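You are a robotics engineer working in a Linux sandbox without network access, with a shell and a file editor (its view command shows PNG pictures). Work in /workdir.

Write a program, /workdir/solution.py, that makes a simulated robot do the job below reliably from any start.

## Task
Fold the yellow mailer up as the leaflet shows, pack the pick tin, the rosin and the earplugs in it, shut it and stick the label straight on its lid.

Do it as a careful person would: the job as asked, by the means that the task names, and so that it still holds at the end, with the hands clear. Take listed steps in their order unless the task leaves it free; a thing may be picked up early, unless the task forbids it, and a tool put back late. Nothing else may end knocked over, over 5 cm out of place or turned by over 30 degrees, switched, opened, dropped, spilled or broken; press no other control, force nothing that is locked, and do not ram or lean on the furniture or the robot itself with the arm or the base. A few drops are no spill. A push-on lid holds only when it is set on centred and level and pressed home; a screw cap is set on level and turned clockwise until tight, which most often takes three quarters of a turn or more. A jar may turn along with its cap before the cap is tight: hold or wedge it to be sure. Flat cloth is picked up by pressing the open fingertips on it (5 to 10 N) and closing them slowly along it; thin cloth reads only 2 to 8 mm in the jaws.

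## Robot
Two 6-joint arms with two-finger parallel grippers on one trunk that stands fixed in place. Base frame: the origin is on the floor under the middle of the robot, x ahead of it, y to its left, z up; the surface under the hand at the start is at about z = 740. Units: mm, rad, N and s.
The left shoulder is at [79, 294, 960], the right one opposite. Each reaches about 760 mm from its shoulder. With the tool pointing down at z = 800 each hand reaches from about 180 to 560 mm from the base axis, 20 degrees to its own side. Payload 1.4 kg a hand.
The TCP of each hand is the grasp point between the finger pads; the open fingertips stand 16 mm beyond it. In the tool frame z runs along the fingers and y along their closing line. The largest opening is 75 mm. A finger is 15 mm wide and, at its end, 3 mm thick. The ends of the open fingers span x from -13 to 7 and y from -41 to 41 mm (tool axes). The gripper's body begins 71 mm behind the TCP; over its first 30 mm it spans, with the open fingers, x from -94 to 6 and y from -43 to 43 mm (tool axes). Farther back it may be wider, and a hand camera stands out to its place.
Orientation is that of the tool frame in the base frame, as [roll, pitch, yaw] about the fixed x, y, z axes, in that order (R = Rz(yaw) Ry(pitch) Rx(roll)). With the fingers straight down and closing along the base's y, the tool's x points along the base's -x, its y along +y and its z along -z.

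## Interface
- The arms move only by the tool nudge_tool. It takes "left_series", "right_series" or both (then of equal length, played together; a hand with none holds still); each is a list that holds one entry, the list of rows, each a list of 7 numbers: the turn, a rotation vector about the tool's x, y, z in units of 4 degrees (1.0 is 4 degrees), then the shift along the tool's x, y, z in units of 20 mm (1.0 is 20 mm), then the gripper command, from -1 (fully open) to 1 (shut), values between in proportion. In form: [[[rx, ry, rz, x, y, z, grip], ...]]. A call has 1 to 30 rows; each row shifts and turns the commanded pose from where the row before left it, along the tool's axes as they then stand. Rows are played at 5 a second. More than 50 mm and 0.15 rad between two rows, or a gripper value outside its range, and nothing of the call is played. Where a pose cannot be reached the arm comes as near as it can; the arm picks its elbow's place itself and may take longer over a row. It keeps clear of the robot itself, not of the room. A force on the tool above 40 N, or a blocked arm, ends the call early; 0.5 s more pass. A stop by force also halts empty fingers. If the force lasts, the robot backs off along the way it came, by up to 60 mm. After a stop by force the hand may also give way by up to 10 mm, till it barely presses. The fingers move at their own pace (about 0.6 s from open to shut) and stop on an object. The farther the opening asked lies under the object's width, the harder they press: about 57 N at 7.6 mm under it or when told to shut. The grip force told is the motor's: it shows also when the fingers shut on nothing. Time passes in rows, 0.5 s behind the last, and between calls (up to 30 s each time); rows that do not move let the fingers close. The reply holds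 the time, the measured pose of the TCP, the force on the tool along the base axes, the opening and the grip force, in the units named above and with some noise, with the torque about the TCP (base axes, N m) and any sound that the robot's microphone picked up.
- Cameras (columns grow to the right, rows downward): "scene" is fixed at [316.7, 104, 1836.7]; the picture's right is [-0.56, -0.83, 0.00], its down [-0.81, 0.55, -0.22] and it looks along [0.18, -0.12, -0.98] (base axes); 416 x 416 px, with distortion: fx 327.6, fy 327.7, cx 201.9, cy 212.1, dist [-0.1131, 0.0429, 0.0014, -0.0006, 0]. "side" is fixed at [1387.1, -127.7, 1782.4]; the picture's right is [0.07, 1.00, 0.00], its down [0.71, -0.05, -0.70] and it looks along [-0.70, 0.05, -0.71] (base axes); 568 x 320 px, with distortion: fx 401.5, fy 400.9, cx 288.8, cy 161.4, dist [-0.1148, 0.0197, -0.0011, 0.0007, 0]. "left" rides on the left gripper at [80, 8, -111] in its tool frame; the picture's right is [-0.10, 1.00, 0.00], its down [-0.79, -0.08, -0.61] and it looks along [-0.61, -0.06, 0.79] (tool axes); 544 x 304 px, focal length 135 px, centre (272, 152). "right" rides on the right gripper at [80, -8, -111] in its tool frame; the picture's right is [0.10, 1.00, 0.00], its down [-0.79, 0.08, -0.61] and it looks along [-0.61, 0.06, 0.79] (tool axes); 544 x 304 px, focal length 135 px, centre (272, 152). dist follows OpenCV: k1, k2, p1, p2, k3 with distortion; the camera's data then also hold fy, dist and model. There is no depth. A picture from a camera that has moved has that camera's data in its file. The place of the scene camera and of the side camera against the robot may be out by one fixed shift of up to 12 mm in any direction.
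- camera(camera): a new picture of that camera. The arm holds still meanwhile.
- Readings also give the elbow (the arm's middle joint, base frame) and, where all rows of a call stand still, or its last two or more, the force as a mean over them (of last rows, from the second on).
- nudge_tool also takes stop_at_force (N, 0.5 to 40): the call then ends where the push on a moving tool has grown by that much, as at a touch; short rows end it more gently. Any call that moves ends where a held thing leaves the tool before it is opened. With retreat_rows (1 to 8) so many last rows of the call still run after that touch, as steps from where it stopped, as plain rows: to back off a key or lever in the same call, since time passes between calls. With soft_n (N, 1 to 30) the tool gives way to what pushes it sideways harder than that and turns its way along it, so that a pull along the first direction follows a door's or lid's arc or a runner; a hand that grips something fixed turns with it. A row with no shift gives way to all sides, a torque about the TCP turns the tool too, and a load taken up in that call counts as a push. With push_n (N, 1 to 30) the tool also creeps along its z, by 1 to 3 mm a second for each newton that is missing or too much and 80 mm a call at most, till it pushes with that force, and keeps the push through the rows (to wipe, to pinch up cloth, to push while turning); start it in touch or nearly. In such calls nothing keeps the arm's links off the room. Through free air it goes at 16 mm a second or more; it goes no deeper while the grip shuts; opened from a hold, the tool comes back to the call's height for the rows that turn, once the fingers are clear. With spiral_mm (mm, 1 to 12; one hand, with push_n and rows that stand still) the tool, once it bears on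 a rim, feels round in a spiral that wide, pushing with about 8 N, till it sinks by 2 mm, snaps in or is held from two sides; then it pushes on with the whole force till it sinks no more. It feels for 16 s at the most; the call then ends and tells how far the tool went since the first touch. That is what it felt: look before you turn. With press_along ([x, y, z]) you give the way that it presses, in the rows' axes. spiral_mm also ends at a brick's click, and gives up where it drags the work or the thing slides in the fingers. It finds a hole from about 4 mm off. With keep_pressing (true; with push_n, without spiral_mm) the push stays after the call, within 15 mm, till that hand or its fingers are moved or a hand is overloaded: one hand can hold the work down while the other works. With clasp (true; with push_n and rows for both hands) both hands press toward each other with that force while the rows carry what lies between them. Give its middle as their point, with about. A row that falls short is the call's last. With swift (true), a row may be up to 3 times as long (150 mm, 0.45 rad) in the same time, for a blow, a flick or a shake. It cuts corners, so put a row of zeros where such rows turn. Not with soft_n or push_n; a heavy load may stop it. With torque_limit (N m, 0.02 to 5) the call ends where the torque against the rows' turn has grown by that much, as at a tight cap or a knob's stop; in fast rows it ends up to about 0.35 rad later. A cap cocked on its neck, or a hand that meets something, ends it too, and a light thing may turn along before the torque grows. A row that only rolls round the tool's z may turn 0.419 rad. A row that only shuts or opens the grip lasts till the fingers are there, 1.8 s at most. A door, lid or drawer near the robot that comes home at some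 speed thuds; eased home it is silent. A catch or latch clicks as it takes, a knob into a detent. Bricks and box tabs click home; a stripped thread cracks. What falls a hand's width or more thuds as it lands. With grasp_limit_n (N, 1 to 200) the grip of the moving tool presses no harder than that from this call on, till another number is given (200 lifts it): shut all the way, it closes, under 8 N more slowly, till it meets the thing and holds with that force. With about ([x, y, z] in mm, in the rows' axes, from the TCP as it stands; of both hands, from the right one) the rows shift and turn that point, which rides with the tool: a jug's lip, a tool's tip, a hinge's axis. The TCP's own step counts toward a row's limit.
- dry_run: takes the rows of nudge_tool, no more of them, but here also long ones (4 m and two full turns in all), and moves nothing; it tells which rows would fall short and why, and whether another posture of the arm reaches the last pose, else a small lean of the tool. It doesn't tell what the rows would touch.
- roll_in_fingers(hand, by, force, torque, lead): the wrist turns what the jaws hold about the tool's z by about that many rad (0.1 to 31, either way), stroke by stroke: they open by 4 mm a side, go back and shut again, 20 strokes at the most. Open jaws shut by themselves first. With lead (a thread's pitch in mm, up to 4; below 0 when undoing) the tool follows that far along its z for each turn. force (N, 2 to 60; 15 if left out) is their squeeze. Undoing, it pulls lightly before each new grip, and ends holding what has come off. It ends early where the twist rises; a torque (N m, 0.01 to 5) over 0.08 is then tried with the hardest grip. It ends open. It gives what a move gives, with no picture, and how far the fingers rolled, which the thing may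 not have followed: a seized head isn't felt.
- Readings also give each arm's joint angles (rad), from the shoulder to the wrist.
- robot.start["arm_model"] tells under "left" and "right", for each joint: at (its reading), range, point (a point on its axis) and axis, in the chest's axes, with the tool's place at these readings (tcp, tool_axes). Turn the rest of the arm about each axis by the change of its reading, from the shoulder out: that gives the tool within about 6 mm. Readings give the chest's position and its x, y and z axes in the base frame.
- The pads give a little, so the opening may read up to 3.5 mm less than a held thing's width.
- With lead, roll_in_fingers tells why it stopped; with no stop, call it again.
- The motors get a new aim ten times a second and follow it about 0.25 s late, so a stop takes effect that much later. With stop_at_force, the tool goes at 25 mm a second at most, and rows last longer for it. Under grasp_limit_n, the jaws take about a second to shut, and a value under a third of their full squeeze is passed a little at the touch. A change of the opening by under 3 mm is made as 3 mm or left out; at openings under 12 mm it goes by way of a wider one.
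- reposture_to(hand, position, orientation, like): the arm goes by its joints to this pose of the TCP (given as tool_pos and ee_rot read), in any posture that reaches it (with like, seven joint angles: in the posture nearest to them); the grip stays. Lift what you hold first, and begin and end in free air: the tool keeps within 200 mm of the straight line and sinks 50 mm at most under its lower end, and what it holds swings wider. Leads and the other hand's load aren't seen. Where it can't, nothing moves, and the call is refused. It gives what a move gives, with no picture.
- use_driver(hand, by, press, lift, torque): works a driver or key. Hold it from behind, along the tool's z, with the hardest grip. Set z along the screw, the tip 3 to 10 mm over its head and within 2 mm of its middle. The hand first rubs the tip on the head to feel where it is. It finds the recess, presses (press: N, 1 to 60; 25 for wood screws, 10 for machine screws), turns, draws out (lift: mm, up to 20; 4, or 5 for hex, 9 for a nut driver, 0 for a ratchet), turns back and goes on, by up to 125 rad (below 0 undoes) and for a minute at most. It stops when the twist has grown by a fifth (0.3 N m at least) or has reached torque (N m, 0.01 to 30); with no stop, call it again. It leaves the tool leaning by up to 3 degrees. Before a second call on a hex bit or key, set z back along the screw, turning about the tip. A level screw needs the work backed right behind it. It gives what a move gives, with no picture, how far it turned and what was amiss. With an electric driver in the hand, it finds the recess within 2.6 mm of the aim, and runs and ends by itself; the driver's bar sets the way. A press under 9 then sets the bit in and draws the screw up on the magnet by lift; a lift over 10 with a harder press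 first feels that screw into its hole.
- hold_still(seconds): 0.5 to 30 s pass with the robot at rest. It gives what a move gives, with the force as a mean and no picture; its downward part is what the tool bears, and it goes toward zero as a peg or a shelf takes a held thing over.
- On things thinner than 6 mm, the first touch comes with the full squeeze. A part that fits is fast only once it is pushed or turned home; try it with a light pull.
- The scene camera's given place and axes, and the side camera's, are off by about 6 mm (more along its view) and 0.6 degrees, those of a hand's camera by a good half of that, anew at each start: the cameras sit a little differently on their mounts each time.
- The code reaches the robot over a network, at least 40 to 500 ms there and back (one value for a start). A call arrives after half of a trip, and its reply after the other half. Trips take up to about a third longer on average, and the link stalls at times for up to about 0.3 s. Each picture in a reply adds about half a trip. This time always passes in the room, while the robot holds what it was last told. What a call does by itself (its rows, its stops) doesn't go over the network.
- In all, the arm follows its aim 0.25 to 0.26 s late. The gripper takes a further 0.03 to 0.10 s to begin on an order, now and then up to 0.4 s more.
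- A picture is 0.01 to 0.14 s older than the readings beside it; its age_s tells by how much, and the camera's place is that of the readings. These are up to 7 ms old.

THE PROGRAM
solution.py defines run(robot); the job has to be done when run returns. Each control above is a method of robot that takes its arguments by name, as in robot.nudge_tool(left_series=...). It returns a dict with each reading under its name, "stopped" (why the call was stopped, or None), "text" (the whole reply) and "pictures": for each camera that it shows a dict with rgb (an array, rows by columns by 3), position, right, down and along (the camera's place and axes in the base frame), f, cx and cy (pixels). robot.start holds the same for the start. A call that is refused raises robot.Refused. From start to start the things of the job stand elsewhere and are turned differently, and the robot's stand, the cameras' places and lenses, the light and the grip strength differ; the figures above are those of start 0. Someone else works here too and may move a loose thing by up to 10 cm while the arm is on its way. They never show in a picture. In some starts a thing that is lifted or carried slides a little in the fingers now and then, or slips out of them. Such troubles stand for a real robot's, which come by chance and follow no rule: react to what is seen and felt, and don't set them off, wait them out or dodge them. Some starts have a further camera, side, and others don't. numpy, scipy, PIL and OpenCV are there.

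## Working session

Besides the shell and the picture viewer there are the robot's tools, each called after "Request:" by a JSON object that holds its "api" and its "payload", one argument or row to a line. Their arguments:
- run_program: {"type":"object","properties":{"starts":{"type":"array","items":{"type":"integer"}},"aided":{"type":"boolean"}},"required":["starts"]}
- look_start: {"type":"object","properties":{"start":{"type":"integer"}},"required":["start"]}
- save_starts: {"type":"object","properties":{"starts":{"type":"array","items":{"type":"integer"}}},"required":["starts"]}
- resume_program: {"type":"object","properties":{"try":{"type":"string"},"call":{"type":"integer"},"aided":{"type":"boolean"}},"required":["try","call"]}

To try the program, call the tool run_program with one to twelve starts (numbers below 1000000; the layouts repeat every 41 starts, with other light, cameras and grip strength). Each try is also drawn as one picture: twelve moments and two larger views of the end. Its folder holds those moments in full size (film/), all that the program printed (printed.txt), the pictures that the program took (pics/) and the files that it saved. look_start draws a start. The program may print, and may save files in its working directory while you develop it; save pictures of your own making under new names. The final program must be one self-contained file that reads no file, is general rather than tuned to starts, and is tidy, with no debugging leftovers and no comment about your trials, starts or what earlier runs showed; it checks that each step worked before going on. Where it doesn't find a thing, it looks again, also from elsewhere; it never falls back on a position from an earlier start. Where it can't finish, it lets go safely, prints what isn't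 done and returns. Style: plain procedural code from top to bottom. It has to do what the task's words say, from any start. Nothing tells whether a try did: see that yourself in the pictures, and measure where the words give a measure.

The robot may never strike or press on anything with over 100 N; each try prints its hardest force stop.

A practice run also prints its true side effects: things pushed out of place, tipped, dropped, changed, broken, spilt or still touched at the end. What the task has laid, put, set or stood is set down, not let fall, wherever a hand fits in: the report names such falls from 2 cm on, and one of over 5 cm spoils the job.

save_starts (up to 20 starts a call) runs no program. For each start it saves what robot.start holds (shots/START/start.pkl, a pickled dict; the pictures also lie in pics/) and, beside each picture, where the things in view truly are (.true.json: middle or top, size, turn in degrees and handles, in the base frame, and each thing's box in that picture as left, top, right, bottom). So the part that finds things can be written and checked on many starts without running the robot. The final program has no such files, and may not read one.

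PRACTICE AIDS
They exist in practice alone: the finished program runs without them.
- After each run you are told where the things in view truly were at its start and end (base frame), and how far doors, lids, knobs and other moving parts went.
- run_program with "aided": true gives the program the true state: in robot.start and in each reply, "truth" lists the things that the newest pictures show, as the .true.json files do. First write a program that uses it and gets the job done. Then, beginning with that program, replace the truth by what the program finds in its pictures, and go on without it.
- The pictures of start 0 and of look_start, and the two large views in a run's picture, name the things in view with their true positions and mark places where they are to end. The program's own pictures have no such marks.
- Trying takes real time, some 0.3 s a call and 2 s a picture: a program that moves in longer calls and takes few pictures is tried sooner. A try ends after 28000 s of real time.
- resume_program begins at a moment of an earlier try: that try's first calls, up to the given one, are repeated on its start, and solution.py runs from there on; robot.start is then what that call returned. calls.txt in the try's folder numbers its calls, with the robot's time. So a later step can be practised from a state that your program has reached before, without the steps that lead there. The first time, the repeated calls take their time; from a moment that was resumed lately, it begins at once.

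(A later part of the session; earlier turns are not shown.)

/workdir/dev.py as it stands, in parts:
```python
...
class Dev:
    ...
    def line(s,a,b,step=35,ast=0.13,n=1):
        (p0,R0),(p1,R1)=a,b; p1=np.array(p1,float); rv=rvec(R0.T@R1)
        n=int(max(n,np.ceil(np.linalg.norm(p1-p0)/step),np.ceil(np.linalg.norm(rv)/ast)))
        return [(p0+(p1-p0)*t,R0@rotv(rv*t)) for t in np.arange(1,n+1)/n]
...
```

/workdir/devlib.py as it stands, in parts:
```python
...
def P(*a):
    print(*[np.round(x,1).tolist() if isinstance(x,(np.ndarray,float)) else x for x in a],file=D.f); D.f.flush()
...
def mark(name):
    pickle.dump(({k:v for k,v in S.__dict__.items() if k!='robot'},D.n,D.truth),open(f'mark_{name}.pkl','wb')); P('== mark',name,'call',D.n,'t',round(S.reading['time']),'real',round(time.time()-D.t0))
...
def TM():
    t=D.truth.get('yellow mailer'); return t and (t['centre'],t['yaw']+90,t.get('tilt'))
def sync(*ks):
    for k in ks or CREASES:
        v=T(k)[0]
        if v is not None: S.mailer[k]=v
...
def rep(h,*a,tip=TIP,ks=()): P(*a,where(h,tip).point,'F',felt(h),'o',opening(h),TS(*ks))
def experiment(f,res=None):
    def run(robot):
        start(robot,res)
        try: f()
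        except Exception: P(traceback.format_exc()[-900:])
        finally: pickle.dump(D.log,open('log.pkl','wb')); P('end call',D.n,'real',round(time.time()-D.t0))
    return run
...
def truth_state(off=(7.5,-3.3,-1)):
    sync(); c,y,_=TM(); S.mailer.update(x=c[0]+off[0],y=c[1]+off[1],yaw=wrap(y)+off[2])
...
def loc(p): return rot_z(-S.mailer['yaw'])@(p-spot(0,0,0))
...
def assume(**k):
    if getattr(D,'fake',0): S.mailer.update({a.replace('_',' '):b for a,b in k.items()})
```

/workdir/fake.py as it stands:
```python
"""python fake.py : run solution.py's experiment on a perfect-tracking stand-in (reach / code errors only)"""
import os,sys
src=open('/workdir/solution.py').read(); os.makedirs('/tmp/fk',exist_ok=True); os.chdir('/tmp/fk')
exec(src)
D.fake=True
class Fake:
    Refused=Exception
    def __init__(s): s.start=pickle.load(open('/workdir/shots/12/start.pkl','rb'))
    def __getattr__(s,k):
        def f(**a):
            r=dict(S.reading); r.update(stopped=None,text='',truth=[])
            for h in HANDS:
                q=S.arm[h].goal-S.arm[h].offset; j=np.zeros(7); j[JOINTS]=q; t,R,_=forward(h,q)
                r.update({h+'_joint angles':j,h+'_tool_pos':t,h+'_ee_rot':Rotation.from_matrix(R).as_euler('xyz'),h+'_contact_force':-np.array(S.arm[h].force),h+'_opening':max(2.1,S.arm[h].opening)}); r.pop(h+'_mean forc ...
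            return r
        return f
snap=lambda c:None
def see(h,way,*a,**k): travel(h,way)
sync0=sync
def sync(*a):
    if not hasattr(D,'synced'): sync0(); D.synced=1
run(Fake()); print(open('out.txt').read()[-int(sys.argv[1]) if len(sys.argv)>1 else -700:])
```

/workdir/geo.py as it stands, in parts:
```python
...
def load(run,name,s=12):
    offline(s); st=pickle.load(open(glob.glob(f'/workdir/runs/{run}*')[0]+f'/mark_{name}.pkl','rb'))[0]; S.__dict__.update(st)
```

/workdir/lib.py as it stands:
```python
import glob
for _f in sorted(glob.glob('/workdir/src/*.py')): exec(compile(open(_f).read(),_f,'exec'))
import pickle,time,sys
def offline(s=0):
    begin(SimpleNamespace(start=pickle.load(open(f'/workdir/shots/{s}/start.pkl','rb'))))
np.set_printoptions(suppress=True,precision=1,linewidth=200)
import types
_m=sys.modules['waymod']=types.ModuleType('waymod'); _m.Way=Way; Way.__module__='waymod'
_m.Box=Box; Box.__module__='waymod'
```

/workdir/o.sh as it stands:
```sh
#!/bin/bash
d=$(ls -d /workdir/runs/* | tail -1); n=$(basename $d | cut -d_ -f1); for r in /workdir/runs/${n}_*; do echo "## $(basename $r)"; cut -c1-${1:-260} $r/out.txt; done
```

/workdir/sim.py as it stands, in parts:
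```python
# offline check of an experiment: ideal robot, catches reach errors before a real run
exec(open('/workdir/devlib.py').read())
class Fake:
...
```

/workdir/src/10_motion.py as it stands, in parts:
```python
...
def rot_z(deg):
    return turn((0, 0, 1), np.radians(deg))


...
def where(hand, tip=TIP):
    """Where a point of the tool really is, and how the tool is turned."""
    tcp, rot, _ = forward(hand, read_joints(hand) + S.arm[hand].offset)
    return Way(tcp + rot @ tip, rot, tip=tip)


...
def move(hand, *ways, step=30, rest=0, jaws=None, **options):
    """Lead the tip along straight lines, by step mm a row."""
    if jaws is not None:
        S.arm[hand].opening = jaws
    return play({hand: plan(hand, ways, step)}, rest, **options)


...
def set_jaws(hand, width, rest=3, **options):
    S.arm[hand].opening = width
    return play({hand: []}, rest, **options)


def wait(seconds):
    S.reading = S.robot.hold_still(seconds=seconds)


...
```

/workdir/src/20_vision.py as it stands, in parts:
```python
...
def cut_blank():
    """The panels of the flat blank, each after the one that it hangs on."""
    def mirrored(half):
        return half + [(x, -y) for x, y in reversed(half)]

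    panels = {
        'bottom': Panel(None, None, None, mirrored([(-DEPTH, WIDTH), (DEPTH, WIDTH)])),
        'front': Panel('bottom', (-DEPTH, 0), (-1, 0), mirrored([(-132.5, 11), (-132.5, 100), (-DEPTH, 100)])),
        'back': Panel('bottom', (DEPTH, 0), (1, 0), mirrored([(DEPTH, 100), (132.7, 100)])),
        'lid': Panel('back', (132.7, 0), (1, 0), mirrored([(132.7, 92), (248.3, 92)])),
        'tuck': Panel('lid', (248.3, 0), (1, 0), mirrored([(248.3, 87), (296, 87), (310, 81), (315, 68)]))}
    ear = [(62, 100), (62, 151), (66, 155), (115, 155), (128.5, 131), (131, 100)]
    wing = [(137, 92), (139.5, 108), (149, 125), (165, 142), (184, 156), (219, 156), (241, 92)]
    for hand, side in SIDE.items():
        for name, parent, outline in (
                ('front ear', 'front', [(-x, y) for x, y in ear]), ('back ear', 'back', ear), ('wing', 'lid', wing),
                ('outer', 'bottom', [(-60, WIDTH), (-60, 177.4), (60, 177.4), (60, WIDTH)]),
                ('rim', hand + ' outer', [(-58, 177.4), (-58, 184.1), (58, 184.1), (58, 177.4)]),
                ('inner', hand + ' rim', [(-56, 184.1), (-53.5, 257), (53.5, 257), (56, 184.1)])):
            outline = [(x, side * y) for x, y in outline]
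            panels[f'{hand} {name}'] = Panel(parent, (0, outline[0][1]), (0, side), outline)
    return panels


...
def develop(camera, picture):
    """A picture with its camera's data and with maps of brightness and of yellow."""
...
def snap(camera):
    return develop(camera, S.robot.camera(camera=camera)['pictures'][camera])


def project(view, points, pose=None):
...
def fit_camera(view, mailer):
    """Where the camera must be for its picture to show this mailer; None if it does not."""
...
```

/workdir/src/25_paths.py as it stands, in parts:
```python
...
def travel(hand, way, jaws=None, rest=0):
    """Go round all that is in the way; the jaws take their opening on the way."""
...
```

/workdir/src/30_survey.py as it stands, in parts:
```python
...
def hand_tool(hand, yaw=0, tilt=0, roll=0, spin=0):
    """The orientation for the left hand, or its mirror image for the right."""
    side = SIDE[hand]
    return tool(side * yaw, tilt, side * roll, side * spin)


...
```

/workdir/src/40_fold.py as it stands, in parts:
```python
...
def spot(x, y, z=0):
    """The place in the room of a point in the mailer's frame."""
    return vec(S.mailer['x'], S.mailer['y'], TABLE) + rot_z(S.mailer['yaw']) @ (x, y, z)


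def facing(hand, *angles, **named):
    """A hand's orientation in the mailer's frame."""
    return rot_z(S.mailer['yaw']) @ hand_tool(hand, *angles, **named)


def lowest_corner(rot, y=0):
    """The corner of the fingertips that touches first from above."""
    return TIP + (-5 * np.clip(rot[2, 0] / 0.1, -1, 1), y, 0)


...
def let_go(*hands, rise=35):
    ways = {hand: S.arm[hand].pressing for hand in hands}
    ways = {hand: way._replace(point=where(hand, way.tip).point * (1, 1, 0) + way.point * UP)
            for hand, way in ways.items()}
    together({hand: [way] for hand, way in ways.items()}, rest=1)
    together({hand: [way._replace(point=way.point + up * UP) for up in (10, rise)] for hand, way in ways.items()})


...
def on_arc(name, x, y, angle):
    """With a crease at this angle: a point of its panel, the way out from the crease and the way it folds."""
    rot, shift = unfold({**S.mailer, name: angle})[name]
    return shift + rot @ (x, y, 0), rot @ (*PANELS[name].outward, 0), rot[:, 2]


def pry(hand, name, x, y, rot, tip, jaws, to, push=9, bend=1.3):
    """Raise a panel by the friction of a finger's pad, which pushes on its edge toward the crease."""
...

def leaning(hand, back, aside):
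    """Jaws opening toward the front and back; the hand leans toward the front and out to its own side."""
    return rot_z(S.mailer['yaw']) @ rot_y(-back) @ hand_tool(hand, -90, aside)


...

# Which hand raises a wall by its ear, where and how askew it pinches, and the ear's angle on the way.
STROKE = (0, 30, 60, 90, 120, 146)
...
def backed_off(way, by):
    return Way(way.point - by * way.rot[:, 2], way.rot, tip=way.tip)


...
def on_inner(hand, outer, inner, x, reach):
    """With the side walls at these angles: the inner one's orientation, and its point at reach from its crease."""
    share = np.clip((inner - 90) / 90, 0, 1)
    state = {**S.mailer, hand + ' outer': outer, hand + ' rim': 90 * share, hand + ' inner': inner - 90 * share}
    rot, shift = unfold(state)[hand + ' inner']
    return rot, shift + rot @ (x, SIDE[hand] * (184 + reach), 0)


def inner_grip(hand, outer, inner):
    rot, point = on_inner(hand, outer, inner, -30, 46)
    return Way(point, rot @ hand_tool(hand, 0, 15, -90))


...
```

```bash
cd /workdir; ./o.sh; python mont.py - -3:
```

```text
## 051_start12
18 [26.9, 99.8, 23.0] [-36.4, 100.0, 80.1] 0.1 [458.6, 92.1, 763.0] F [-0.1, -1.0, 20.1] o 12.9 89.7 70.0 106.1 84.4 84.6 89.5 89.5
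    ([414.0, 0.0, 742.0], -5.0, 0)
('grip', 5) [25.0, 100.9, 21.7] [-38.2, 101.0, 78.9] 22.1 [457.0, 93.4, 761.7] F [0.2, 1.1, 21.9] o 8.9 90.0 70.7 109.3 84.4 84.6 89.6 89.6
    ([414.0, -1.0, 742.0], -5.0, 0)
('grip', 9) [25.0, 100.9, 21.7] [-38.2, 101.0, 78.9] 22.0 [457.0, 93.4, 761.7] F [1.1, 0.5, 21.6] o 8.9 89.9 71.0 109.0 84.4 84.6 89.6 89.6
    ([414.0, -1.0, 742.0], -5.0, 0)
('grip', 14) [25.0, 100.9, 21.7] [-38.2, 101.0, 78.9] 22.4 [457.0, 93.4, 761.7] F [0.8, 0.6, 21.6] o 8.9 89.9 71.2 108.9 84.4 84.6 89.6 89.6
    ([414.0, -1.0, 742.0], -5.0, 0)
('grip', 25) [25.0, 100.9, 21.7] [-38.2, 101.0, 78.9] 21.7 [457.0, 93.4, 761.7] F [0.9, 0.1, 21.9] o 8.9 89.9 71.3 108.8 84.4 84.6 89.6 89.6
    ([414.0, -1.0, 742.0], -5.0, 0)
('grip', 200) [25.0, 100.9, 21.7] [-38.2, 101.0, 78.9] 22.0 [457.0, 93.4, 761.7] F [0.8, 0.2, 21.5] o 8.9 89.9 71.4 108.7 84.4 84.6 89.6 89.6
    ([414.0, -1.0, 742.0], -5.0, 0)
loose [26.7, 98.1, 22.5] [-36.7, 98.8, 79.4] 0.1 [458.3, 90.5, 762.5] F [-0.3, 0.1, 21.3] o 19.8 89.9 69.4 109.4 84.4 84.6 89.6 89.6
    ([414.0, -1.0, 741.0], -5.0, 0)
again [26.9, 100.6, 23.4] [-36.7, 101.1, 80.1] 56.2 [458.8, 92.9, 763.4] F [0.1, 0.0, 21.1] o 8.5 90.0 68.3 111.7 84.4 84.5 89.6 89.6
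    ([415.0, -1.0, 742.0], -5.0, 0)
rel [31.4, 100.6, 26.3] [-32.8, 100.9, 82.4] 57.0 [463.2, 92.4, 766.3] F [0.8, -0.4, -2.4] o 8.5 90.0 68.6 111.4 84.4 84.5 89.6 89.6
    ([415.0, -1.0, 742.0], -5.0, 0)
open [28.7, 99.0, 25.7] [-34.7, 99.6, 82.6] 0.3 [460.4, 91.2, 765.7] F [0.5, -0.4, -0.7] o 40.5 88.7 56.3 101.7 84.4 84.4 89.3 89.3
    ([415.0, 4.0, 741.0], -5.0, 0)
up [24.8, 101.4, 100.6] [-37.4, 101.7, 158.9] 0.0 [456.8, 94.0, 840.6] F [-0.1, -0.5, -0.1] o 40.6 52.3 41.4 69.9 84.4 84.4 89.0 84.6
    ([415.0, 4.0, 741.0], -4.0, 0)
== mark rolled call 348 t 709 real 66
end call 348 real 66
```

```bash
cd /workdir
cat > solution.py <<'E'
exec(open('/workdir/devlib.py').read())
def exp():
    h='left'; o='right'; ks=(h+' outer',h+' rim',h+' inner','front','back',h+' front ear',h+' back ear')
    rail=vec(6,0,-71)
    def tell(t): snap('side'); rep(h,t,loc(where(h).point),loc(where(h,rail).point),S.reading[h+'_grip_force'],ks=ks); P('   ',TM())
    snap('side'); truth_state()
    set_jaws(h,20,rest=3,grasp_limit_n=200); set_jaws(h,13,rest=3)
    w=where(h,rail); R=w.rot; p=w.point
    move(h,Way(p-2*UP,R,-18*UP,rail),step=4,rest=2)
    set_jaws(h,0,rest=7); set_jaws(h,20,rest=3); tell('loose')
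    for f in (22,26,30,34):
        move(h,Way(p-3*UP,R,-f*UP,rail),step=4,rest=4); tell(f)
    move(h,Way(p+2*UP,R,tip=rail),step=4,rest=2); tell('rel')
    set_jaws(h,40,rest=3); tell('open')
    w=where(h); move(h,w._replace(point=w.point+80*UP),step=15); tell('up'); snap(h); mark('rolled')
run=experiment(exp,('049','low',322,'left'))
E
```

```text
(no output)
```

Request:
{"api": "resume_program", "payload": {
  "try": "049_start12",
  "call": 322,
  "aided": true
}}

```text
start 12: the program ran to its end; ended at 710 s after 22 calls; force stops 0; side effects: merch mailer is still touched; picture: runs/052_start12/film.png
truly, at the start (base frame, mm): yellow mailer middle [334.0, 1.0, 741.0], turned -89.0 degrees; pick tin middle [260.0, 361.0, 748.0], turned -108.0 degrees; yellow mailer inside top [338.0, 1.0, 743.0], turned -89.0 degrees; rosin middle [469.0, 374.0, 748.0], turned -80.0 degrees; earplugs middle [374.0, 350.0, 748.0], turned -97.0 degrees; label middle [342.0, -362.0, 815.0], turned -102.0 degrees; yellow mailer left inner wall middle [330.0, 221.0, 741.0], turned to 0.0 degrees (shut 90.0, open 0.0); yellow mailer left wall top middle [330.0, 181.0, 741.0], turned to 0.0 degrees (shut 90.0, open 0.0); yellow mailer front wall middle [238.0, -1.0, 741.0], turned to 0.0 degrees (shut 90.0, open 0.0); yellow mailer right front ear middle [241.0, -128.0, 741.0], turned to -0.0 degrees (shut 90.0, open 0.0); yellow mailer left outer wall middle [331.0, 141.0, 741.0], turned to -0.0 degrees (shut 90.0, open 0.0); yellow mailer right outer wall middle [336.0, -140.0, 741.0], turned to -0.0 degrees (shut 90.0, open 0.0); yellow mailer left back ear middle [426.0, 129.0, 741.0], turned to 0.0 degrees (shut 90.0, open 0.0); yellow mailer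 right wall top middle [337.0, -180.0, 741.0], turned to 0.0 degrees (shut 90.0, open 0.0); yellow mailer back wall middle [430.0, 2.0, 741.0], turned to -0.0 degrees (shut 90.0, open 0.0); yellow mailer left front ear middle [237.0, 125.0, 741.0], turned to -0.0 degrees (shut 90.0, open 0.0)
truly, at the end (base frame, mm): yellow mailer middle [412.0, 4.0, 741.0], turned -94.0 degrees; pick tin middle [260.0, 361.0, 748.0], turned -108.0 degrees; yellow mailer inside top [416.0, 4.0, 743.0], turned -94.0 degrees; rosin middle [469.0, 374.0, 748.0], turned -80.0 degrees; earplugs middle [374.0, 350.0, 748.0], turned -97.0 degrees; label middle [340.0, -365.0, 815.0], turned -100.0 degrees; yellow mailer left inner wall middle [419.0, 116.0, 816.0], turned to 67.0 degrees (shut 90.0, open 0.0); yellow mailer right front ear middle [370.0, -94.0, 780.0], turned to 89.8 degrees (shut 90.0, open 0.0); yellow mailer right back ear middle [442.0, -100.0, 780.0], turned to 85.6 degrees (shut 90.0, open 0.0); yellow mailer left lid wing middle [500.0, 117.0, 871.0], turned to -12.4 degrees (shut 90.0, open 0.0); yellow mailer left wall top middle [421.0, 151.0, 804.0], turned to 46.3 degrees (shut 90.0, open 0.0); yellow mailer front wall middle [350.0, 8.0, 778.0], turned to 84.4 degrees (shut 90.0, open 0.0); yellow mailer left back ear middle [455.0, 104.0, 780.0], turned to 84.6 degrees (shut 90.0, open 0.0); yellow mailer right outer wall middle [403.0, -136.0, 742.0], turned to 0.0 degrees (shut 90.0, open 0.0); yellow mailer left front ear middle [382.0, 106.0, 780.0], turned to 88.9 degrees (shut 90.0, open 0.0); yellow mailer left outer wall middle [420.0, 130.0, 771.0], turned to 52.3 degrees (shut 90.0, open 0.0)
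truly, parts that move: yellow mailer left inner wall turns from 90 (shut) to 0 (open) degrees: 0 at the start, 0 to 114.9 on the way, 67 at the end; yellow mailer left wall top turns from 90 (shut) to 0 (open) degrees: 0 at the start, 0 to 82.1 on the way, 46.3 at the end; yellow mailer front wall turns from 90 (shut) to 0 (open) degrees: 0 at the start, 0 to 84.5 on the way, 84.4 at the end; yellow mailer right front ear turns from 90 (shut) to 0 (open) degrees: -0 at the start, -0 to 90 on the way, 89.8 at the end; yellow mailer left outer wall turns from 90 (shut) to 0 (open) degrees: -0 at the start, -0 to 90 on the way, 52.3 at the end; yellow mailer right outer wall turns from 90 (shut) to 0 (open) degrees: -0 at the start, -0 to -0 on the way, 0 at the end; yellow mailer left back ear turns from 90 (shut) to 0 (open) degrees: 0 at the start, 0 to 89.6 on the way, 84.6 at the end; yellow mailer right wall top turns from 90 (shut) to 0 (open) degrees: 0 at the start, 0 to 0 on the way, 0 at the end
```

```bash
cd /workdir; ./o.sh; python mont.py - -3:
```

```text
## 052_start12
loose [27.8, 97.2, 22.7] [-36.3, 97.6, 78.9] 0.1 [459.3, 89.4, 762.7] F [-0.1, -1.3, 19.0] o 20.4 89.2 79.8 88.7 84.4 84.5 89.4 89.4
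    ([414.0, -1.0, 742.0], -6.0, 0)
22 [25.2, 98.5, 19.6] [-38.3, 98.7, 76.4] 0.1 [456.8, 91.0, 759.6] F [-2.5, -0.4, 24.4] o 20.4 89.2 81.6 87.1 84.4 84.5 89.4 89.4
    ([414.0, -1.0, 742.0], -6.0, 0)
26 [22.8, 99.7, 15.8] [-40.1, 99.6, 73.3] 0.1 [454.6, 92.5, 755.8] F [-0.7, -1.8, 25.5] o 20.4 89.2 81.8 86.8 84.4 84.5 89.4 89.4
    ([414.0, -1.0, 742.0], -6.0, 0)
30 [22.9, 100.8, 15.7] [-40.0, 100.5, 73.2] 0.1 [454.8, 93.5, 755.7] F [-1.1, -1.2, 28.0] o 20.4 89.2 81.9 86.6 84.4 84.5 89.4 89.4
    ([414.0, -1.0, 742.0], -6.0, 0)
34 [22.5, 101.0, 15.4] [-40.2, 100.7, 73.0] 0.0 [454.4, 93.8, 755.4] F [-0.2, -2.0, 30.6] o 20.4 89.2 82.1 86.4 84.4 84.5 89.4 89.4
    ([414.0, -1.0, 742.0], -6.0, 0)
rel [24.7, 99.5, 25.7] [-37.8, 100.3, 83.7] 0.3 [456.4, 92.1, 765.7] F [0.5, -0.4, -1.6] o 19.7 89.3 70.9 98.6 84.4 84.3 89.4 89.4
    ([412.0, 3.0, 741.0], -4.0, 0)
open [23.9, 99.8, 25.2] [-38.4, 100.5, 83.4] 0.1 [455.7, 92.5, 765.2] F [-0.0, -0.7, -1.7] o 39.8 88.7 64.4 95.6 84.4 84.3 89.3 89.3
    ([412.0, 3.0, 741.0], -4.0, 0)
up [19.3, 100.9, 103.3] [-41.9, 101.6, 162.7] 0.1 [451.2, 94.1, 843.3] F [-1.2, 1.3, -1.3] o 39.7 52.3 46.3 67.0 84.4 84.3 88.9 84.6
    ([412.0, 4.0, 741.0], -4.0, 0)
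== mark rolled call 344 t 709 real 45
end call 344 real 45
```

```bash
cd /workdir
cat > t.py <<'E'
from lib import *
L=pickle.load(open(glob.glob('runs/018*')[0]+'/log.pkl','rb')); st=pickle.load(open(glob.glob('runs/022*')[0]+'/mark_cal.pkl','rb'))[0] if glob.glob('runs/022*/mark_cal.pkl') else pickle.load(open(glob.glob('runs/018*')[0]+'/mark_cal.pkl','rb'))[0]
S.__dict__.update(st); M=S.mailer; print(len(L),M['x'],M['y'],M['yaw'])
k=8; X,Y=np.meshgrid(np.arange(-70,70,1/k),np.arange(80,120,1/k)); out=[]
res=[]
for e in L:
    if e['cam'] not in HANDS: continue
    S.reading=e['reading']; v=develop(e['cam'],e['pic']); pose=fit_camera(v,M)
    if pose is None: continue
    for sg in (1,-1):
        c=spot(0,sg*97,3); u=project(v,c,pose); res.append((np.linalg.norm(pose[0]-c),e['n'],sg,v,pose,u))
res.sort(key=lambda r:r[0])
for d,n,sg,v,pose,u in res[:4]:
    print(d,n,sg,u)
    W=np.dstack([X,sg*Y,np.full(X.shape,3.)])@rot_z(M['yaw']).T+spot(0,0,0); U=project(v,W,pose).astype('f4')
    im=cv2.remap(v.rgb,U[...,0],U[...,1],cv2.INTER_CUBIC).clip(0,255).astype('u1')
    for y in (90,100,110): cv2.line(im,(0,(y-80)*k),(40,(y-80)*k),(255,0,0))
    out.append(im)
cv2.imwrite('v/m.png',np.vstack(out)[...,::-1])
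E
python t.py
```

```text
18 342.82312129712926 -2.1237539222933637 0.31218880245553615
225.97858082357166 12 1 [257.4 103.8]
232.4155543894977 27 -1 [280.5 107.2]
241.84369639995285 22 1 [271.8 140.2]
245.41805183579208 10 1 [324.8 116.7]
```

View /workdir/v/m.png

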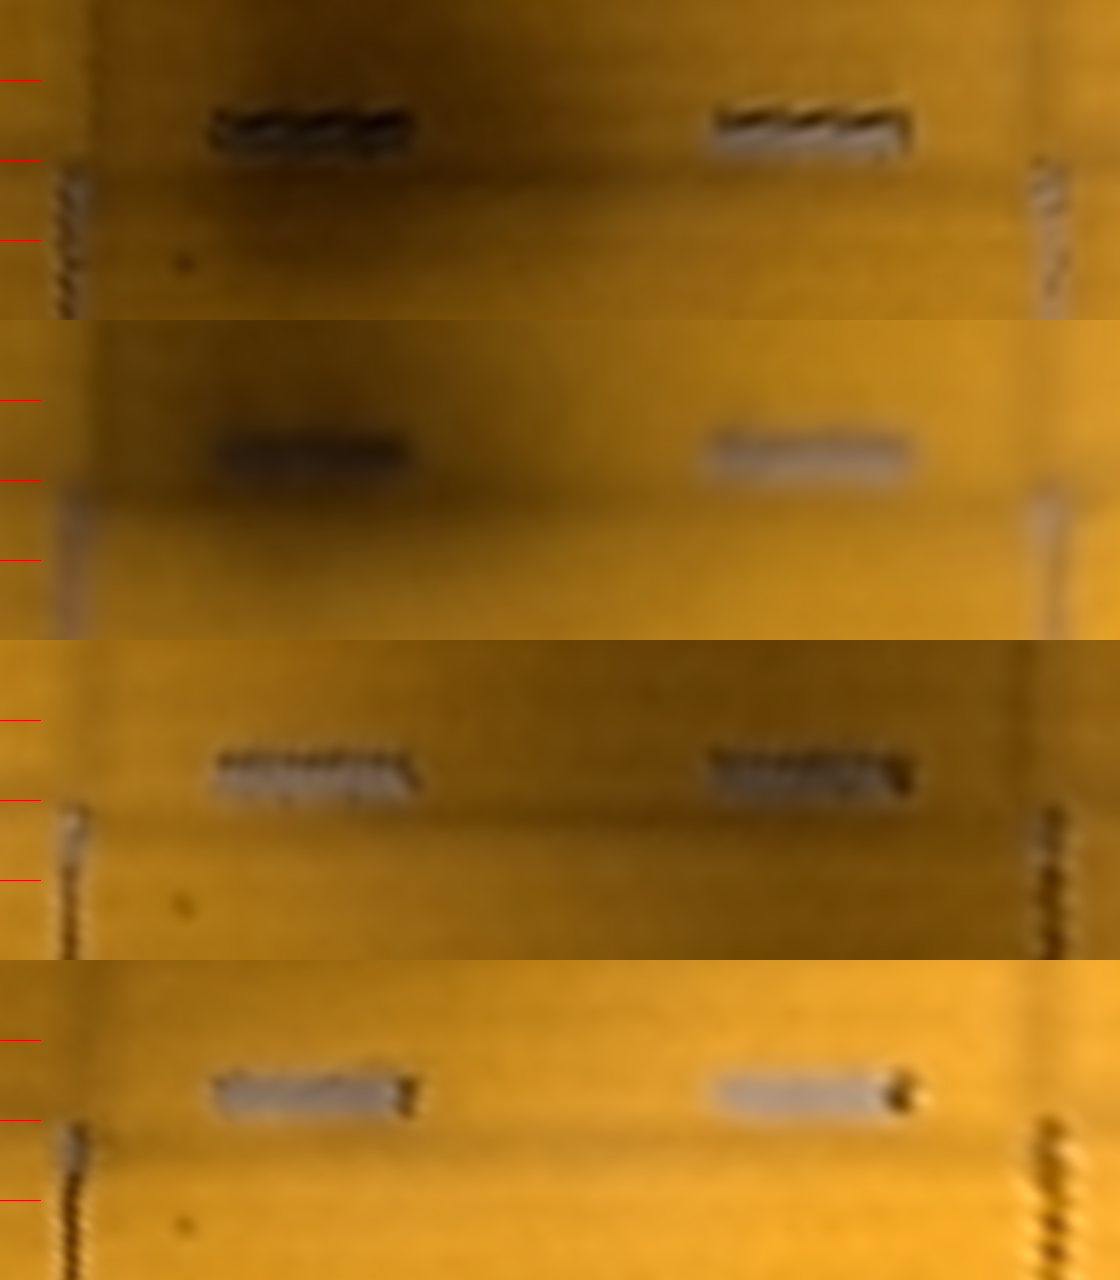

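```bash
cd /workdir; cat > solution.py <<'E'
exec(open('/workdir/devlib.py').read())
def exp():
    h='left'; o='right'; ks=(h+' outer',h+' rim',h+' inner','front','back',h+' front ear',h+' back ear')
    rail=vec(6,0,-71)
    def tell(t): snap('side'); rep(h,t,loc(where(h).point),loc(where(h,rail).point),S.reading[h+'_grip_force'],ks=ks)
    snap('side'); truth_state()
    set_jaws(h,20,rest=3,grasp_limit_n=200); set_jaws(h,8.5,rest=4); tell('8.5')
    w=where(h,rail); R=w.rot; p=w.point
    for f in (12,20,26,32):
        move(h,Way(p-3*UP,R,-f*UP,rail),step=4,rest=4); tell(f)
    for j in (9.5,7.5,6):
        move(h,Way(p-1*UP,R,-8*UP,rail),step=4); set_jaws(h,14,rest=2); set_jaws(h,j,rest=3); tell(('j',j)); move(h,Way(p-3*UP,R,-30*UP,rail),step=4,rest=4); tell(30)
    move(h,Way(p+2*UP,R,tip=rail),step=4,rest=2); tell('rel')
    set_jaws(h,40,rest=3); tell('open')
    w=where(h); move(h,w._replace(point=w.point+80*UP),step=15); tell('up'); snap(h); mark('rolled')
run=experiment(exp,('049','low',322,'left'))
E
```

```text
(no output)
```

Request:
{"api": "resume_program", "payload": {
  "try": "049_start12",
  "call": 322,
  "aided": true
}}

```text
start 12: the program ran to its end; ended at 725 s after 37 calls; force stops 0; side effects: merch mailer is still touched; merch mailer flap is still touched; picture: runs/053_start12/film.png
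truly, at the start (base frame, mm): yellow mailer middle [334.0, 1.0, 741.0], turned -89.0 degrees; pick tin middle [260.0, 361.0, 748.0], turned -108.0 degrees; yellow mailer inside top [338.0, 1.0, 743.0], turned -89.0 degrees; rosin middle [469.0, 374.0, 748.0], turned -80.0 degrees; earplugs middle [374.0, 350.0, 748.0], turned -97.0 degrees; label middle [342.0, -362.0, 815.0], turned -102.0 degrees; yellow mailer left inner wall middle [330.0, 221.0, 741.0], turned to 0.0 degrees (shut 90.0, open 0.0); yellow mailer left wall top middle [330.0, 181.0, 741.0], turned to 0.0 degrees (shut 90.0, open 0.0); yellow mailer front wall middle [238.0, -1.0, 741.0], turned to 0.0 degrees (shut 90.0, open 0.0); yellow mailer right front ear middle [241.0, -128.0, 741.0], turned to -0.0 degrees (shut 90.0, open 0.0); yellow mailer left outer wall middle [331.0, 141.0, 741.0], turned to -0.0 degrees (shut 90.0, open 0.0); yellow mailer right outer wall middle [336.0, -140.0, 741.0], turned to -0.0 degrees (shut 90.0, open 0.0); yellow mailer left back ear middle [426.0, 129.0, 741.0], turned to 0.0 degrees (shut 90.0, open 0.0); yellow mailer right wall top middle [337.0, -180.0, 741.0], turned to 0.0 degrees (shut 90.0, open 0.0); yellow mailer back wall middle [430.0, 2.0, 741.0], turned to -0.0 degrees (shut 90.0, open 0.0); yellow mailer left front ear middle [237.0, 125.0, 741.0], turned to -0.0 degrees (shut 90.0, open 0.0)
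truly, at the end (base frame, mm): yellow mailer middle [414.0, 1.0, 742.0], turned -95.0 degrees; pick tin middle [260.0, 361.0, 748.0], turned -108.0 degrees; yellow mailer inside top [418.0, 1.0, 743.0], turned -95.0 degrees; rosin middle [469.0, 374.0, 748.0], turned -80.0 degrees; earplugs middle [374.0, 350.0, 748.0], turned -97.0 degrees; label middle [340.0, -365.0, 815.0], turned -100.0 degrees; yellow mailer left wall top middle [422.0, 101.0, 816.0], turned to 88.3 degrees (shut 90.0, open 0.0); yellow mailer right front ear middle [372.0, -96.0, 778.0], turned to 89.9 degrees (shut 90.0, open 0.0); yellow mailer front wall middle [354.0, 6.0, 779.0], turned to 88.0 degrees (shut 90.0, open 0.0); yellow mailer left lid wing middle [501.0, 114.0, 871.0], turned to -12.4 degrees (shut 90.0, open 0.0); yellow mailer right back ear middle [441.0, -103.0, 779.0], turned to 85.7 degrees (shut 90.0, open 0.0); yellow mailer left outer wall middle [422.0, 104.0, 779.0], turned to 89.6 degrees (shut 90.0, open 0.0); yellow mailer left inner wall middle [422.0, 97.0, 779.0], turned to 91.1 degrees (shut 90.0, open 0.0); yellow mailer left back ear middle [457.0, 98.0, 779.0], turned to 89.5 degrees (shut 90.0, open 0.0); yellow mailer left front ear middle [388.0, 104.0, 778.0], turned to 89.5 degrees (shut 90.0, open 0.0); yellow mailer back wall middle [475.0, -4.0, 779.0], turned to 86.0 degrees (shut 90.0, open 0.0)
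truly, parts that move: yellow mailer left inner wall turns from 90 (shut) to 0 (open) degrees: 0 at the start, 0 to 116.5 on the way, 91.1 at the end; yellow mailer left wall top turns from 90 (shut) to 0 (open) degrees: 0 at the start, 0 to 89.9 on the way, 88.3 at the end; yellow mailer front wall turns from 90 (shut) to 0 (open) degrees: 0 at the start, 0 to 88 on the way, 88 at the end; yellow mailer right front ear turns from 90 (shut) to 0 (open) degrees: -0 at the start, -0 to 90 on the way, 89.9 at the end; yellow mailer left outer wall turns from 90 (shut) to 0 (open) degrees: -0 at the start, -0 to 90.2 on the way, 89.6 at the end; yellow mailer right outer wall turns from 90 (shut) to 0 (open) degrees: -0 at the start, -0 to 0.2 on the way, 0.2 at the end; yellow mailer left back ear turns from 90 (shut) to 0 (open) degrees: 0 at the start, 0 to 89.8 on the way, 89.5 at the end; yellow mailer right wall top turns from 90 (shut) to 0 (open) degrees: 0 at the start, 0 to 0 on the way, 0 at the end
```

```bash
cd /workdir; ./o.sh; python mont.py - -3:
```

```text
## 053_start12
8.5 [30.0, 100.5, 25.7] [-33.7, 100.4, 82.3] 7.9 [461.9, 92.5, 765.7] F [0.4, -0.9, 1.5] o 9.1 90.2 63.3 116.5 84.3 84.4 89.8 89.8
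12 [28.4, 100.6, 24.6] [-35.2, 100.7, 81.2] 7.1 [460.3, 92.8, 764.6] F [1.5, -1.3, 16.7] o 9.1 90.1 64.9 114.9 84.3 84.4 89.7 89.7
20 [25.7, 103.4, 21.8] [-37.3, 102.9, 79.2] 7.5 [457.8, 95.9, 761.8] F [-1.4, -0.2, 23.3] o 9.1 89.9 71.4 108.7 84.3 84.4 89.6 89.6
  ! 331 None ['heard: click, click']
26 [22.9, 104.9, 16.4] [-39.7, 103.8, 74.2] 8.4 [455.3, 97.6, 756.4] F [0.8, -1.9, 25.1] o 9.2 89.7 80.1 100.1 84.3 84.4 89.5 89.5
32 [22.3, 106.3, 15.7] [-40.1, 105.0, 73.7] 8.3 [454.8, 99.0, 755.7] F [0.2, -0.9, 31.4] o 9.2 89.7 81.2 99.1 85.2 84.7 89.5 89.5
('j', 9.5) [28.2, 101.4, 23.7] [-35.7, 101.2, 80.1] 0.7 [460.1, 93.6, 763.7] F [2.4, -1.0, 5.6] o 10.3 90.2 81.8 98.5 87.8 85.2 89.8 89.8
30 [20.5, 106.6, 14.4] [-41.9, 106.0, 72.4] 2.1 [453.0, 99.6, 754.4] F [0.8, -0.7, 30.3] o 9.7 89.8 89.9 90.5 87.9 85.5 89.5 89.5
('j', 7.5) [28.1, 101.4, 22.7] [-35.8, 101.7, 79.1] 11.5 [460.0, 93.6, 762.7] F [0.7, -0.6, 5.8] o 9.3 89.6 89.4 90.9 87.9 85.5 89.5 89.5
30 [20.0, 105.8, 14.3] [-42.3, 105.2, 72.5] 11.3 [452.4, 98.8, 754.3] F [1.9, -0.6, 31.2] o 9.3 89.7 89.6 90.8 87.9 85.6 89.5 89.5
('j', 6) [27.2, 101.2, 23.0] [-36.4, 101.2, 79.7] 36.7 [459.1, 93.5, 763.0] F [0.5, -0.4, 5.3] o 8.8 89.7 89.3 91.1 88.0 85.7 89.5 89.5
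30 [18.7, 105.7, 13.8] [-43.1, 104.9, 72.5] 36.3 [451.2, 98.9, 753.8] F [0.2, -0.2, 28.6] o 8.8 89.7 89.4 91.0 88.0 85.8 89.5 89.5
rel [26.8, 103.7, 23.1] [-36.7, 103.2, 80.0] 37.0 [459.0, 96.1, 763.1] F [1.8, -1.8, -3.7] o 8.8 89.7 89.4 91.0 88.0 85.9 89.5 89.5
open [23.4, 105.3, 22.7] [-39.2, 104.4, 80.5] 0.0 [455.7, 98.0, 762.7] F [1.4, -1.5, -1.8] o 39.8 89.6 88.3 91.1 88.0 86.0 89.5 89.5
up [18.9, 108.7, 98.8] [-42.9, 107.1, 157.5] 0.0 [451.7, 101.8, 838.8] F [-0.4, -0.6, -0.8] o 39.8 89.6 88.3 91.1 88.0 86.0 89.5 89.5
== mark rolled call 359 t 724 real 66
end call 359 real 66
```

```bash
cd /workdir
python - <<'E'
s=open('src/40_fold.py').read()
a=s.index('def leaning'); b=s.index('# Which hand raises')
s=s[:a]+s[b:]
a=s.index('def inner_grip')
s=s[:a]+'''def inner_grip(hand, outer, inner, force=0):
    rot, point = on_inner(hand, outer, inner, -30, 46)
    return Way(point, rot @ hand_tool(hand, 0, 15, -90), force * on_arc(hand + ' outer', 0, 0, outer)[2])


def astride(hand, outer, depth, lean, jaws, push=2.5):
    """Jaws round the fold of a side wall, the outer fingertip on the outer wall at depth under the fold."""
    point, _, normal = on_arc(hand + ' outer', 15, SIDE[hand] * (184 - depth), outer)
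    return Way(point - CARD / 2 * normal, facing(hand, 0, 40, -lean), push * normal,
               TIP + (0, SIDE[hand] * jaws / 2, 0), jaws)


def palm_on_wall(hand, force, height=80):
    """The gripper's body on top of a side wall that stands between its fingers."""
    return Way(spot(-44, SIDE[hand] * 100, height), facing(hand, 0, 40, 0), -force * UP, vec(6, 0, -71))
'''
open('src/40_fold.py','w').write(s)
s=open('devlib.py').read()
s+='''
def side_keys(h): return (h+' outer',h+' rim',h+' inner','front','back',h+' front ear',h+' back ear')
def tell(h,t,ks): snap('side'); rep(h,t,loc(where(h).point),ks=ks); P('      ',TM())
def lift_side(h):
    ks=side_keys(h); C=S.mailer[h+' inner']; g=inner_grip(h,0,C+6); travel(h,backed_off(g,50),40); move(h,g,step=8,rest=1); set_jaws(h,0,rest=5); tell(h,'pinch',ks)
    move(h,*[inner_grip(h,a,C+6-a*.4,1.5*min(1,a/15)) for a in np.arange(0,91,5)],step=10,rest=2); tell(h,'A90',ks); wait(8)
    move(h,*[inner_grip(h,a,C+6-a*.3) for a in np.arange(85,54,-5)],step=10); set_jaws(h,30); move(h,backed_off(inner_grip(h,55,C-10),45),step=15); tell(h,'lifted',ks); sync()
def roll_side(h):
    ks=side_keys(h); A=S.mailer[h+' outer']
    travel(h,backed_off(astride(h,A,28,58,54,0),80),54)
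    move(h,astride(h,A,28,58,54,0),step=10,rest=2); tell(h,'at',ks)
    move(h,*[astride(h,a,28,58,54) for a in np.linspace(A,90,8)],step=10,rest=2); tell(h,'A90',ks)
    K=[(28,58,54),(34,40,50),(42,15,46),(50,0,34),(54,0,20)]
    for a,b in zip(K,K[1:]):
        move(h,*[astride(h,90,*k) for k in np.linspace(a,b,5)[1:]],step=10,rest=2); tell(h,b,ks)
    for j in (8.5,9.5,7.5,8.5):
        move(h,palm_on_wall(h,0,84),jaws=16,step=5,rest=1); set_jaws(h,j,rest=3); tell(h,('j',j),ks)
        move(h,palm_on_wall(h,28),step=4,rest=4); ok='click' in S.reading['text']; tell(h,'press',ks)
        if ok: break
'''
open('devlib.py','w').write(s)
E
cat > solution.py <<'E'
exec(open('/workdir/devlib.py').read())
def exp():
    h='left'; o='right'; truth_state()
    roll_side(h); mark('left')
    move(h,palm_on_wall(h,20),step=4,rest=1); set_jaws(h,0,rest=4)
    S.mailer.update({'left outer':90,'left rim':90,'left inner':90}); let_go(o,rise=100); snap('side'); truth_state(); P(TM())
    R=facing(o,0,0,-10,0)
    pry(o,o+' inner',-5,SIDE[o]*257,R,lowest_corner(R,SIDE[o]*25),50,84,bend=1.6); tell(o,'pried',side_keys(o)); sync(); assume(right_inner=50); mark('pried')
    lift_side(o); assume(right_outer=48,right_inner=50); mark('lifted')
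    roll_side(o); mark('right')
run=experiment(exp,('044','lifted'))
E
python fake.py 300; grep -n "pry(" runs/043*/solution.py
```

```text
0] o 8.5 0.0? -0.0? 0.0? 84.7? 80.8? 90.0? 85.8?
       ([411.0, -1.0, 741.0], -3.0, 0)
press [15.2, -100.0, 18.7] [426.7, -105.1, 758.7] F [-0.0, -0.0, 28.0] o 8.5 0.0? -0.0? 0.0? 84.7? 80.8? 90.0? 85.8?
       ([411.0, -1.0, 741.0], -3.0, 0)
== mark right call 356 t 643 real 2
end call 356 real 2

9:    pry(h,h+' inner',-5,SIDE[h]*257,R,tip,50,116,bend=1.6); see(h,LK(),(h+' inner',)); P(T(*ks)); mark('pried')
```

Request:
{"api": "resume_program", "payload": {
  "try": "044_start12",
  "call": 299,
  "aided": true
}}

```text
start 12: the program ran to its end; ended at 749 s after 53 calls; force stops 1, the hardest at 46 N; side effects: merch mailer left side is still touched; merch mailer left inner is still touched; merch label feed is still touched; merch mailer left roll is still touched; picture: runs/054_start12/film.png
truly, at the start (base frame, mm): yellow mailer middle [334.0, 1.0, 741.0], turned -89.0 degrees; pick tin middle [260.0, 361.0, 748.0], turned -108.0 degrees; yellow mailer inside top [338.0, 1.0, 743.0], turned -89.0 degrees; rosin middle [469.0, 374.0, 748.0], turned -80.0 degrees; earplugs middle [374.0, 350.0, 748.0], turned -97.0 degrees; label middle [342.0, -362.0, 815.0], turned -102.0 degrees; yellow mailer left inner wall middle [330.0, 221.0, 741.0], turned to 0.0 degrees (shut 90.0, open 0.0); yellow mailer left wall top middle [330.0, 181.0, 741.0], turned to 0.0 degrees (shut 90.0, open 0.0); yellow mailer front wall middle [238.0, -1.0, 741.0], turned to 0.0 degrees (shut 90.0, open 0.0); yellow mailer right front ear middle [241.0, -128.0, 741.0], turned to -0.0 degrees (shut 90.0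, open 0.0); yellow mailer left outer wall middle [331.0, 141.0, 741.0], turned to -0.0 degrees (shut 90.0, open 0.0); yellow mailer right outer wall middle [336.0, -140.0, 741.0], turned to -0.0 degrees (shut 90.0, open 0.0); yellow mailer left back ear middle [426.0, 129.0, 741.0], turned to 0.0 degrees (shut 90.0, open 0.0); yellow mailer right wall top middle [337.0, -180.0, 741.0], turned to 0.0 degrees (shut 90.0, open 0.0); yellow mailer back wall middle [430.0, 2.0, 741.0], turned to -0.0 degrees (shut 90.0, open 0.0); yellow mailer left front ear middle [237.0, 125.0, 741.0], turned to -0.0 degrees (shut 90.0, open 0.0)
truly, at the end (base frame, mm): yellow mailer middle [403.0, 12.0, 742.0], turned -95.0 degrees; pick tin middle [260.0, 361.0, 748.0], turned -108.0 degrees; yellow mailer inside top [407.0, 11.0, 743.0], turned -95.0 degrees; rosin middle [469.0, 374.0, 748.0], turned -80.0 degrees; earplugs middle [374.0, 350.0, 748.0], turned -97.0 degrees; label middle [316.0, -300.0, 815.0], turned -98.0 degrees; yellow mailer left outer wall middle [412.0, 114.0, 779.0], turned to 90.3 degrees (shut 90.0, open 0.0); yellow mailer left inner wall middle [411.0, 108.0, 780.0], turned to 101.5 degrees (shut 90.0, open 0.0); yellow mailer left back ear middle [448.0, 108.0, 780.0], turned to 89.9 degrees (shut 90.0, open 0.0); yellow mailer left wall top middle [411.0, 111.0, 816.0], turned to 78.9 degrees (shut 90.0, open 0.0); yellow mailer left front ear middle [376.0, 114.0, 780.0], turned to 89.9 degrees (shut 90.0, open 0.0); label feeder middle [354.0, -306.0, 777.0], turned -98.0 degrees; yellow mailer back wall middle [465.0, 6.0, 779.0], turned to 83.5 degrees (shut 90.0, open 0.0); yellow mailer left lid wing middle [494.0, 123.0, 871.0], turned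 to -12.4 degrees (shut 90.0, open 0.0); yellow mailer front wall middle [340.0, 17.0, 778.0], turned to 84.6 degrees (shut 90.0, open 0.0); yellow mailer right inner wall middle [383.0, -208.0, 742.0], turned to 0.0 degrees (shut 90.0, open 0.0)
truly, parts that move: yellow mailer left inner wall turns from 90 (shut) to 0 (open) degrees: 0 at the start, 0 to 132.3 on the way, 101.5 at the end; yellow mailer left wall top turns from 90 (shut) to 0 (open) degrees: 0 at the start, 0 to 78.9 on the way, 78.9 at the end; yellow mailer front wall turns from 90 (shut) to 0 (open) degrees: 0 at the start, 0 to 84.7 on the way, 84.6 at the end; yellow mailer right front ear turns from 90 (shut) to 0 (open) degrees: -0 at the start, -0 to 90 on the way, 89.7 at the end; yellow mailer left outer wall turns from 90 (shut) to 0 (open) degrees: -0 at the start, -0 to 90.6 on the way, 90.3 at the end; yellow mailer right outer wall turns from 90 (shut) to 0 (open) degrees: -0 at the start, -0 to -0 on the way, -0 at the end; yellow mailer left back ear turns from 90 (shut) to 0 (open) degrees: 0 at the start, 0 to 91.7 on the way, 89.9 at the end; yellow mailer right wall top turns from 90 (shut) to 0 (open) degrees: 0 at the start, 0 to 0 on the way, 0 at the end
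```

```bash
cd /workdir; ./o.sh; sed -n 5,9p runs/043*/solution.py; python mont.py - ::2
```

```text
## 054_start12
at [17.1, 135.5, 61.8] [445.0, 129.6, 801.8] F [-1.4, 1.1, 2.9] o 54.2 61.1 6.6 83.8 84.7 80.7 88.1 84.6
       ([411.0, -1.0, 741.0], -3.0, 0)
A90 [14.8, 91.3, 79.8] [439.6, 85.8, 819.8] F [-0.4, 1.3, -1.0] o 54.2 90.3 1.7 53.1 84.7 80.4 89.9 90.0
       ([411.0, -1.0, 741.0], -3.0, 0)
(34, 40, 50) [18.3, 85.7, 71.6] [442.7, 79.9, 811.6] F [-0.9, 2.3, 0.2] o 51.3 90.4 5.5 77.7 84.7 80.4 91.2 90.6
       ([411.0, -1.0, 741.0], -3.0, 0)
(42, 15, 46) [23.2, 80.6, 54.1] [447.3, 74.4, 794.1] F [-2.3, 3.5, 3.0] o 46.0 90.6 9.9 111.2 84.6 80.4 93.4 91.7
       ([411.0, -1.0, 741.0], -3.0, 0)
(50, 0, 34) [24.9, 84.8, 42.6] [449.2, 78.5, 782.6] F [-2.5, 3.4, 3.8] o 34.4 90.3 11.7 132.2 84.6 80.4 90.0 90.0
       ([411.0, -1.0, 741.0], -3.0, 0)
  ! 311 stopped in row 6 (left hand): the held thing left the tool; the commanded pose is now the measured one []
(54, 0, 20) [26.5, 94.0, 40.3] [451.5, 87.7, 780.3] F [-1.5, 1.5, 6.9] o 19.2 90.3 39.5 124.4 84.6 80.5 90.2 89.9
       ([411.0, 0.0, 741.0], -3.0, 0)
  ! 313 stopped in row 3 (left hand): the held thing left the tool; the commanded pose is now the measured one []
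('j', 8.5) [27.5, 98.5, 37.8] [452.8, 92.0, 777.8] F [0.1, 0.4, 0.3] o 9.7 90.4 56.0 121.6 84.6 80.9 90.0 90.0
       ([412.0, -1.0, 741.0], -3.0, 0)
press [17.5, 105.9, 15.7] [443.3, 100.2, 755.7] F [-1.6, 0.4, 26.5] o 9.1 90.3 60.3 119.4 84.6 81.4 89.9 90.0
       ([411.0, 0.0, 742.0], -3.0, 0)
('j', 9.5) [15.5, 103.1, 22.1] [441.1, 97.5, 762.1] F [0.9, -0.8, -1.7] o 9.1 90.3 60.2 119.5 84.6 81.7 90.0 90.0
       ([403.0, 2.0, 742.0], -2.0, 0)
press [6.7, 106.9, 13.4] [432.6, 101.9, 753.4] F [-3.1, 1.4, 31.8] o 9.2 90.0 67.2 112.7 84.6 82.1 89.6 89.6
       ([402.0, 3.0, 742.0], -3.0, 0)
('j', 7.5) [13.3, 100.9, 20.9] [438.8, 95.4, 760.9] F [0.2, -0.5, 0.0] o 8.9 90.2 63.1 116.7 84.6 82.1 89.8 89.8
       ([401.0, 1.0, 742.0], -3.0, 0)
press [5.4, 106.0, 13.3] [431.3, 101.1, 753.3] F [-2.2, 0.9, 31.0] o 8.9 90.1 65.7 114.2 84.6 82.2 89.7 89.7
       ([401.0, 1.0, 742.0], -3.0, 0)
('j', 8.5) [14.2, 101.1, 21.2] [439.7, 95.5, 761.2] F [0.2, -0.7, -0.0] o 8.9 90.0 67.3 112.7 84.6 82.3 89.6 89.6
       ([400.0, 1.0, 742.0], -3.0, 0)
press [5.8, 106.2, 12.6] [431.7, 101.3, 752.6] F [-3.5, 0.2, 31.7] o 8.9 90.0 68.2 111.7 84.6 82.4 89.6 89.6
       ([400.0, 1.0, 742.0], -3.0, 0)
== mark left call 332 t 696 real 69
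([400.0, 1.0, 742.0], -3.0, 0)
pried [28.6, -185.6, 138.7] [423.1, -189.5, 878.7] F [0.7, 1.4, 0.0] o 49.9 -0.0? 0.0? 0.1? 84.6 83.3 89.7 85.5
       ([402.0, 1.0, 742.0], -3.0, 0)
== mark pried call 348 t 733 real 120
  ! 349 None ['right hand out of reach, approached as far as the arm can: row 21 (row 21: joint 4 at its end (1 is at the shoulder); short by 20.0 mm and 0.105 rad)']
  ! 350 stopped in row 15 (right hand): the force on the tool passed its limit at 46 N (the readings are from after the stop); the commanded pose is now the measured one []
pinch [57.6, -308.4, 72.0] [443.5, -313.9, 812.0] F [2.0, -3.1, 3.4] o 0.0 -0.0? 0.0? 0.0 84.6 83.5 89.7? 85.5?
       ([403.0, 12.0, 742.0], -5.0, 0)
Traceback (most recent call last):
  File "<string>", line 54, in run
  File "solution.py", line 9, in exp
    lift_side(o); assume(right_outer=48,right_inner=50); mark('lifted')
    ~~~~~~~~~^^^
  File "<string>", line 102, in lift_side
  File "/workdir/src/10_motion.py", line 249, in move
    return play({hand: plan(hand, ways, step)}, rest, **options)
                       ~~~~^^^^^^^^^^^^^^^^^^
  File "/workdir/src/10_motion.py", line 200, in plan
    raise GiveUp(f'the {hand} hand cannot reach {np.round(between.point)}')
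<run_path>.GiveUp: the right hand cannot reach [ 425. -301.  794.]

end call 352 real 149
    LK=lambda:looking_at(spot(0,SIDE[h]*130,30),facing(h,-50,10,-20),230)
    upright(h,'back'); upright(h,'front'); mark('ready')
    see(h,LK(),('front','back'))
    R=facing(h,0,0,-10,0); tip=lowest_corner(R,SIDE[h]*25)
    pry(h,h+' inner',-5,SIDE[h]*257,R,tip,50,116,bend=1.6); see(h,LK(),(h+' inner',)); P(T(*ks)); mark('pried')
```

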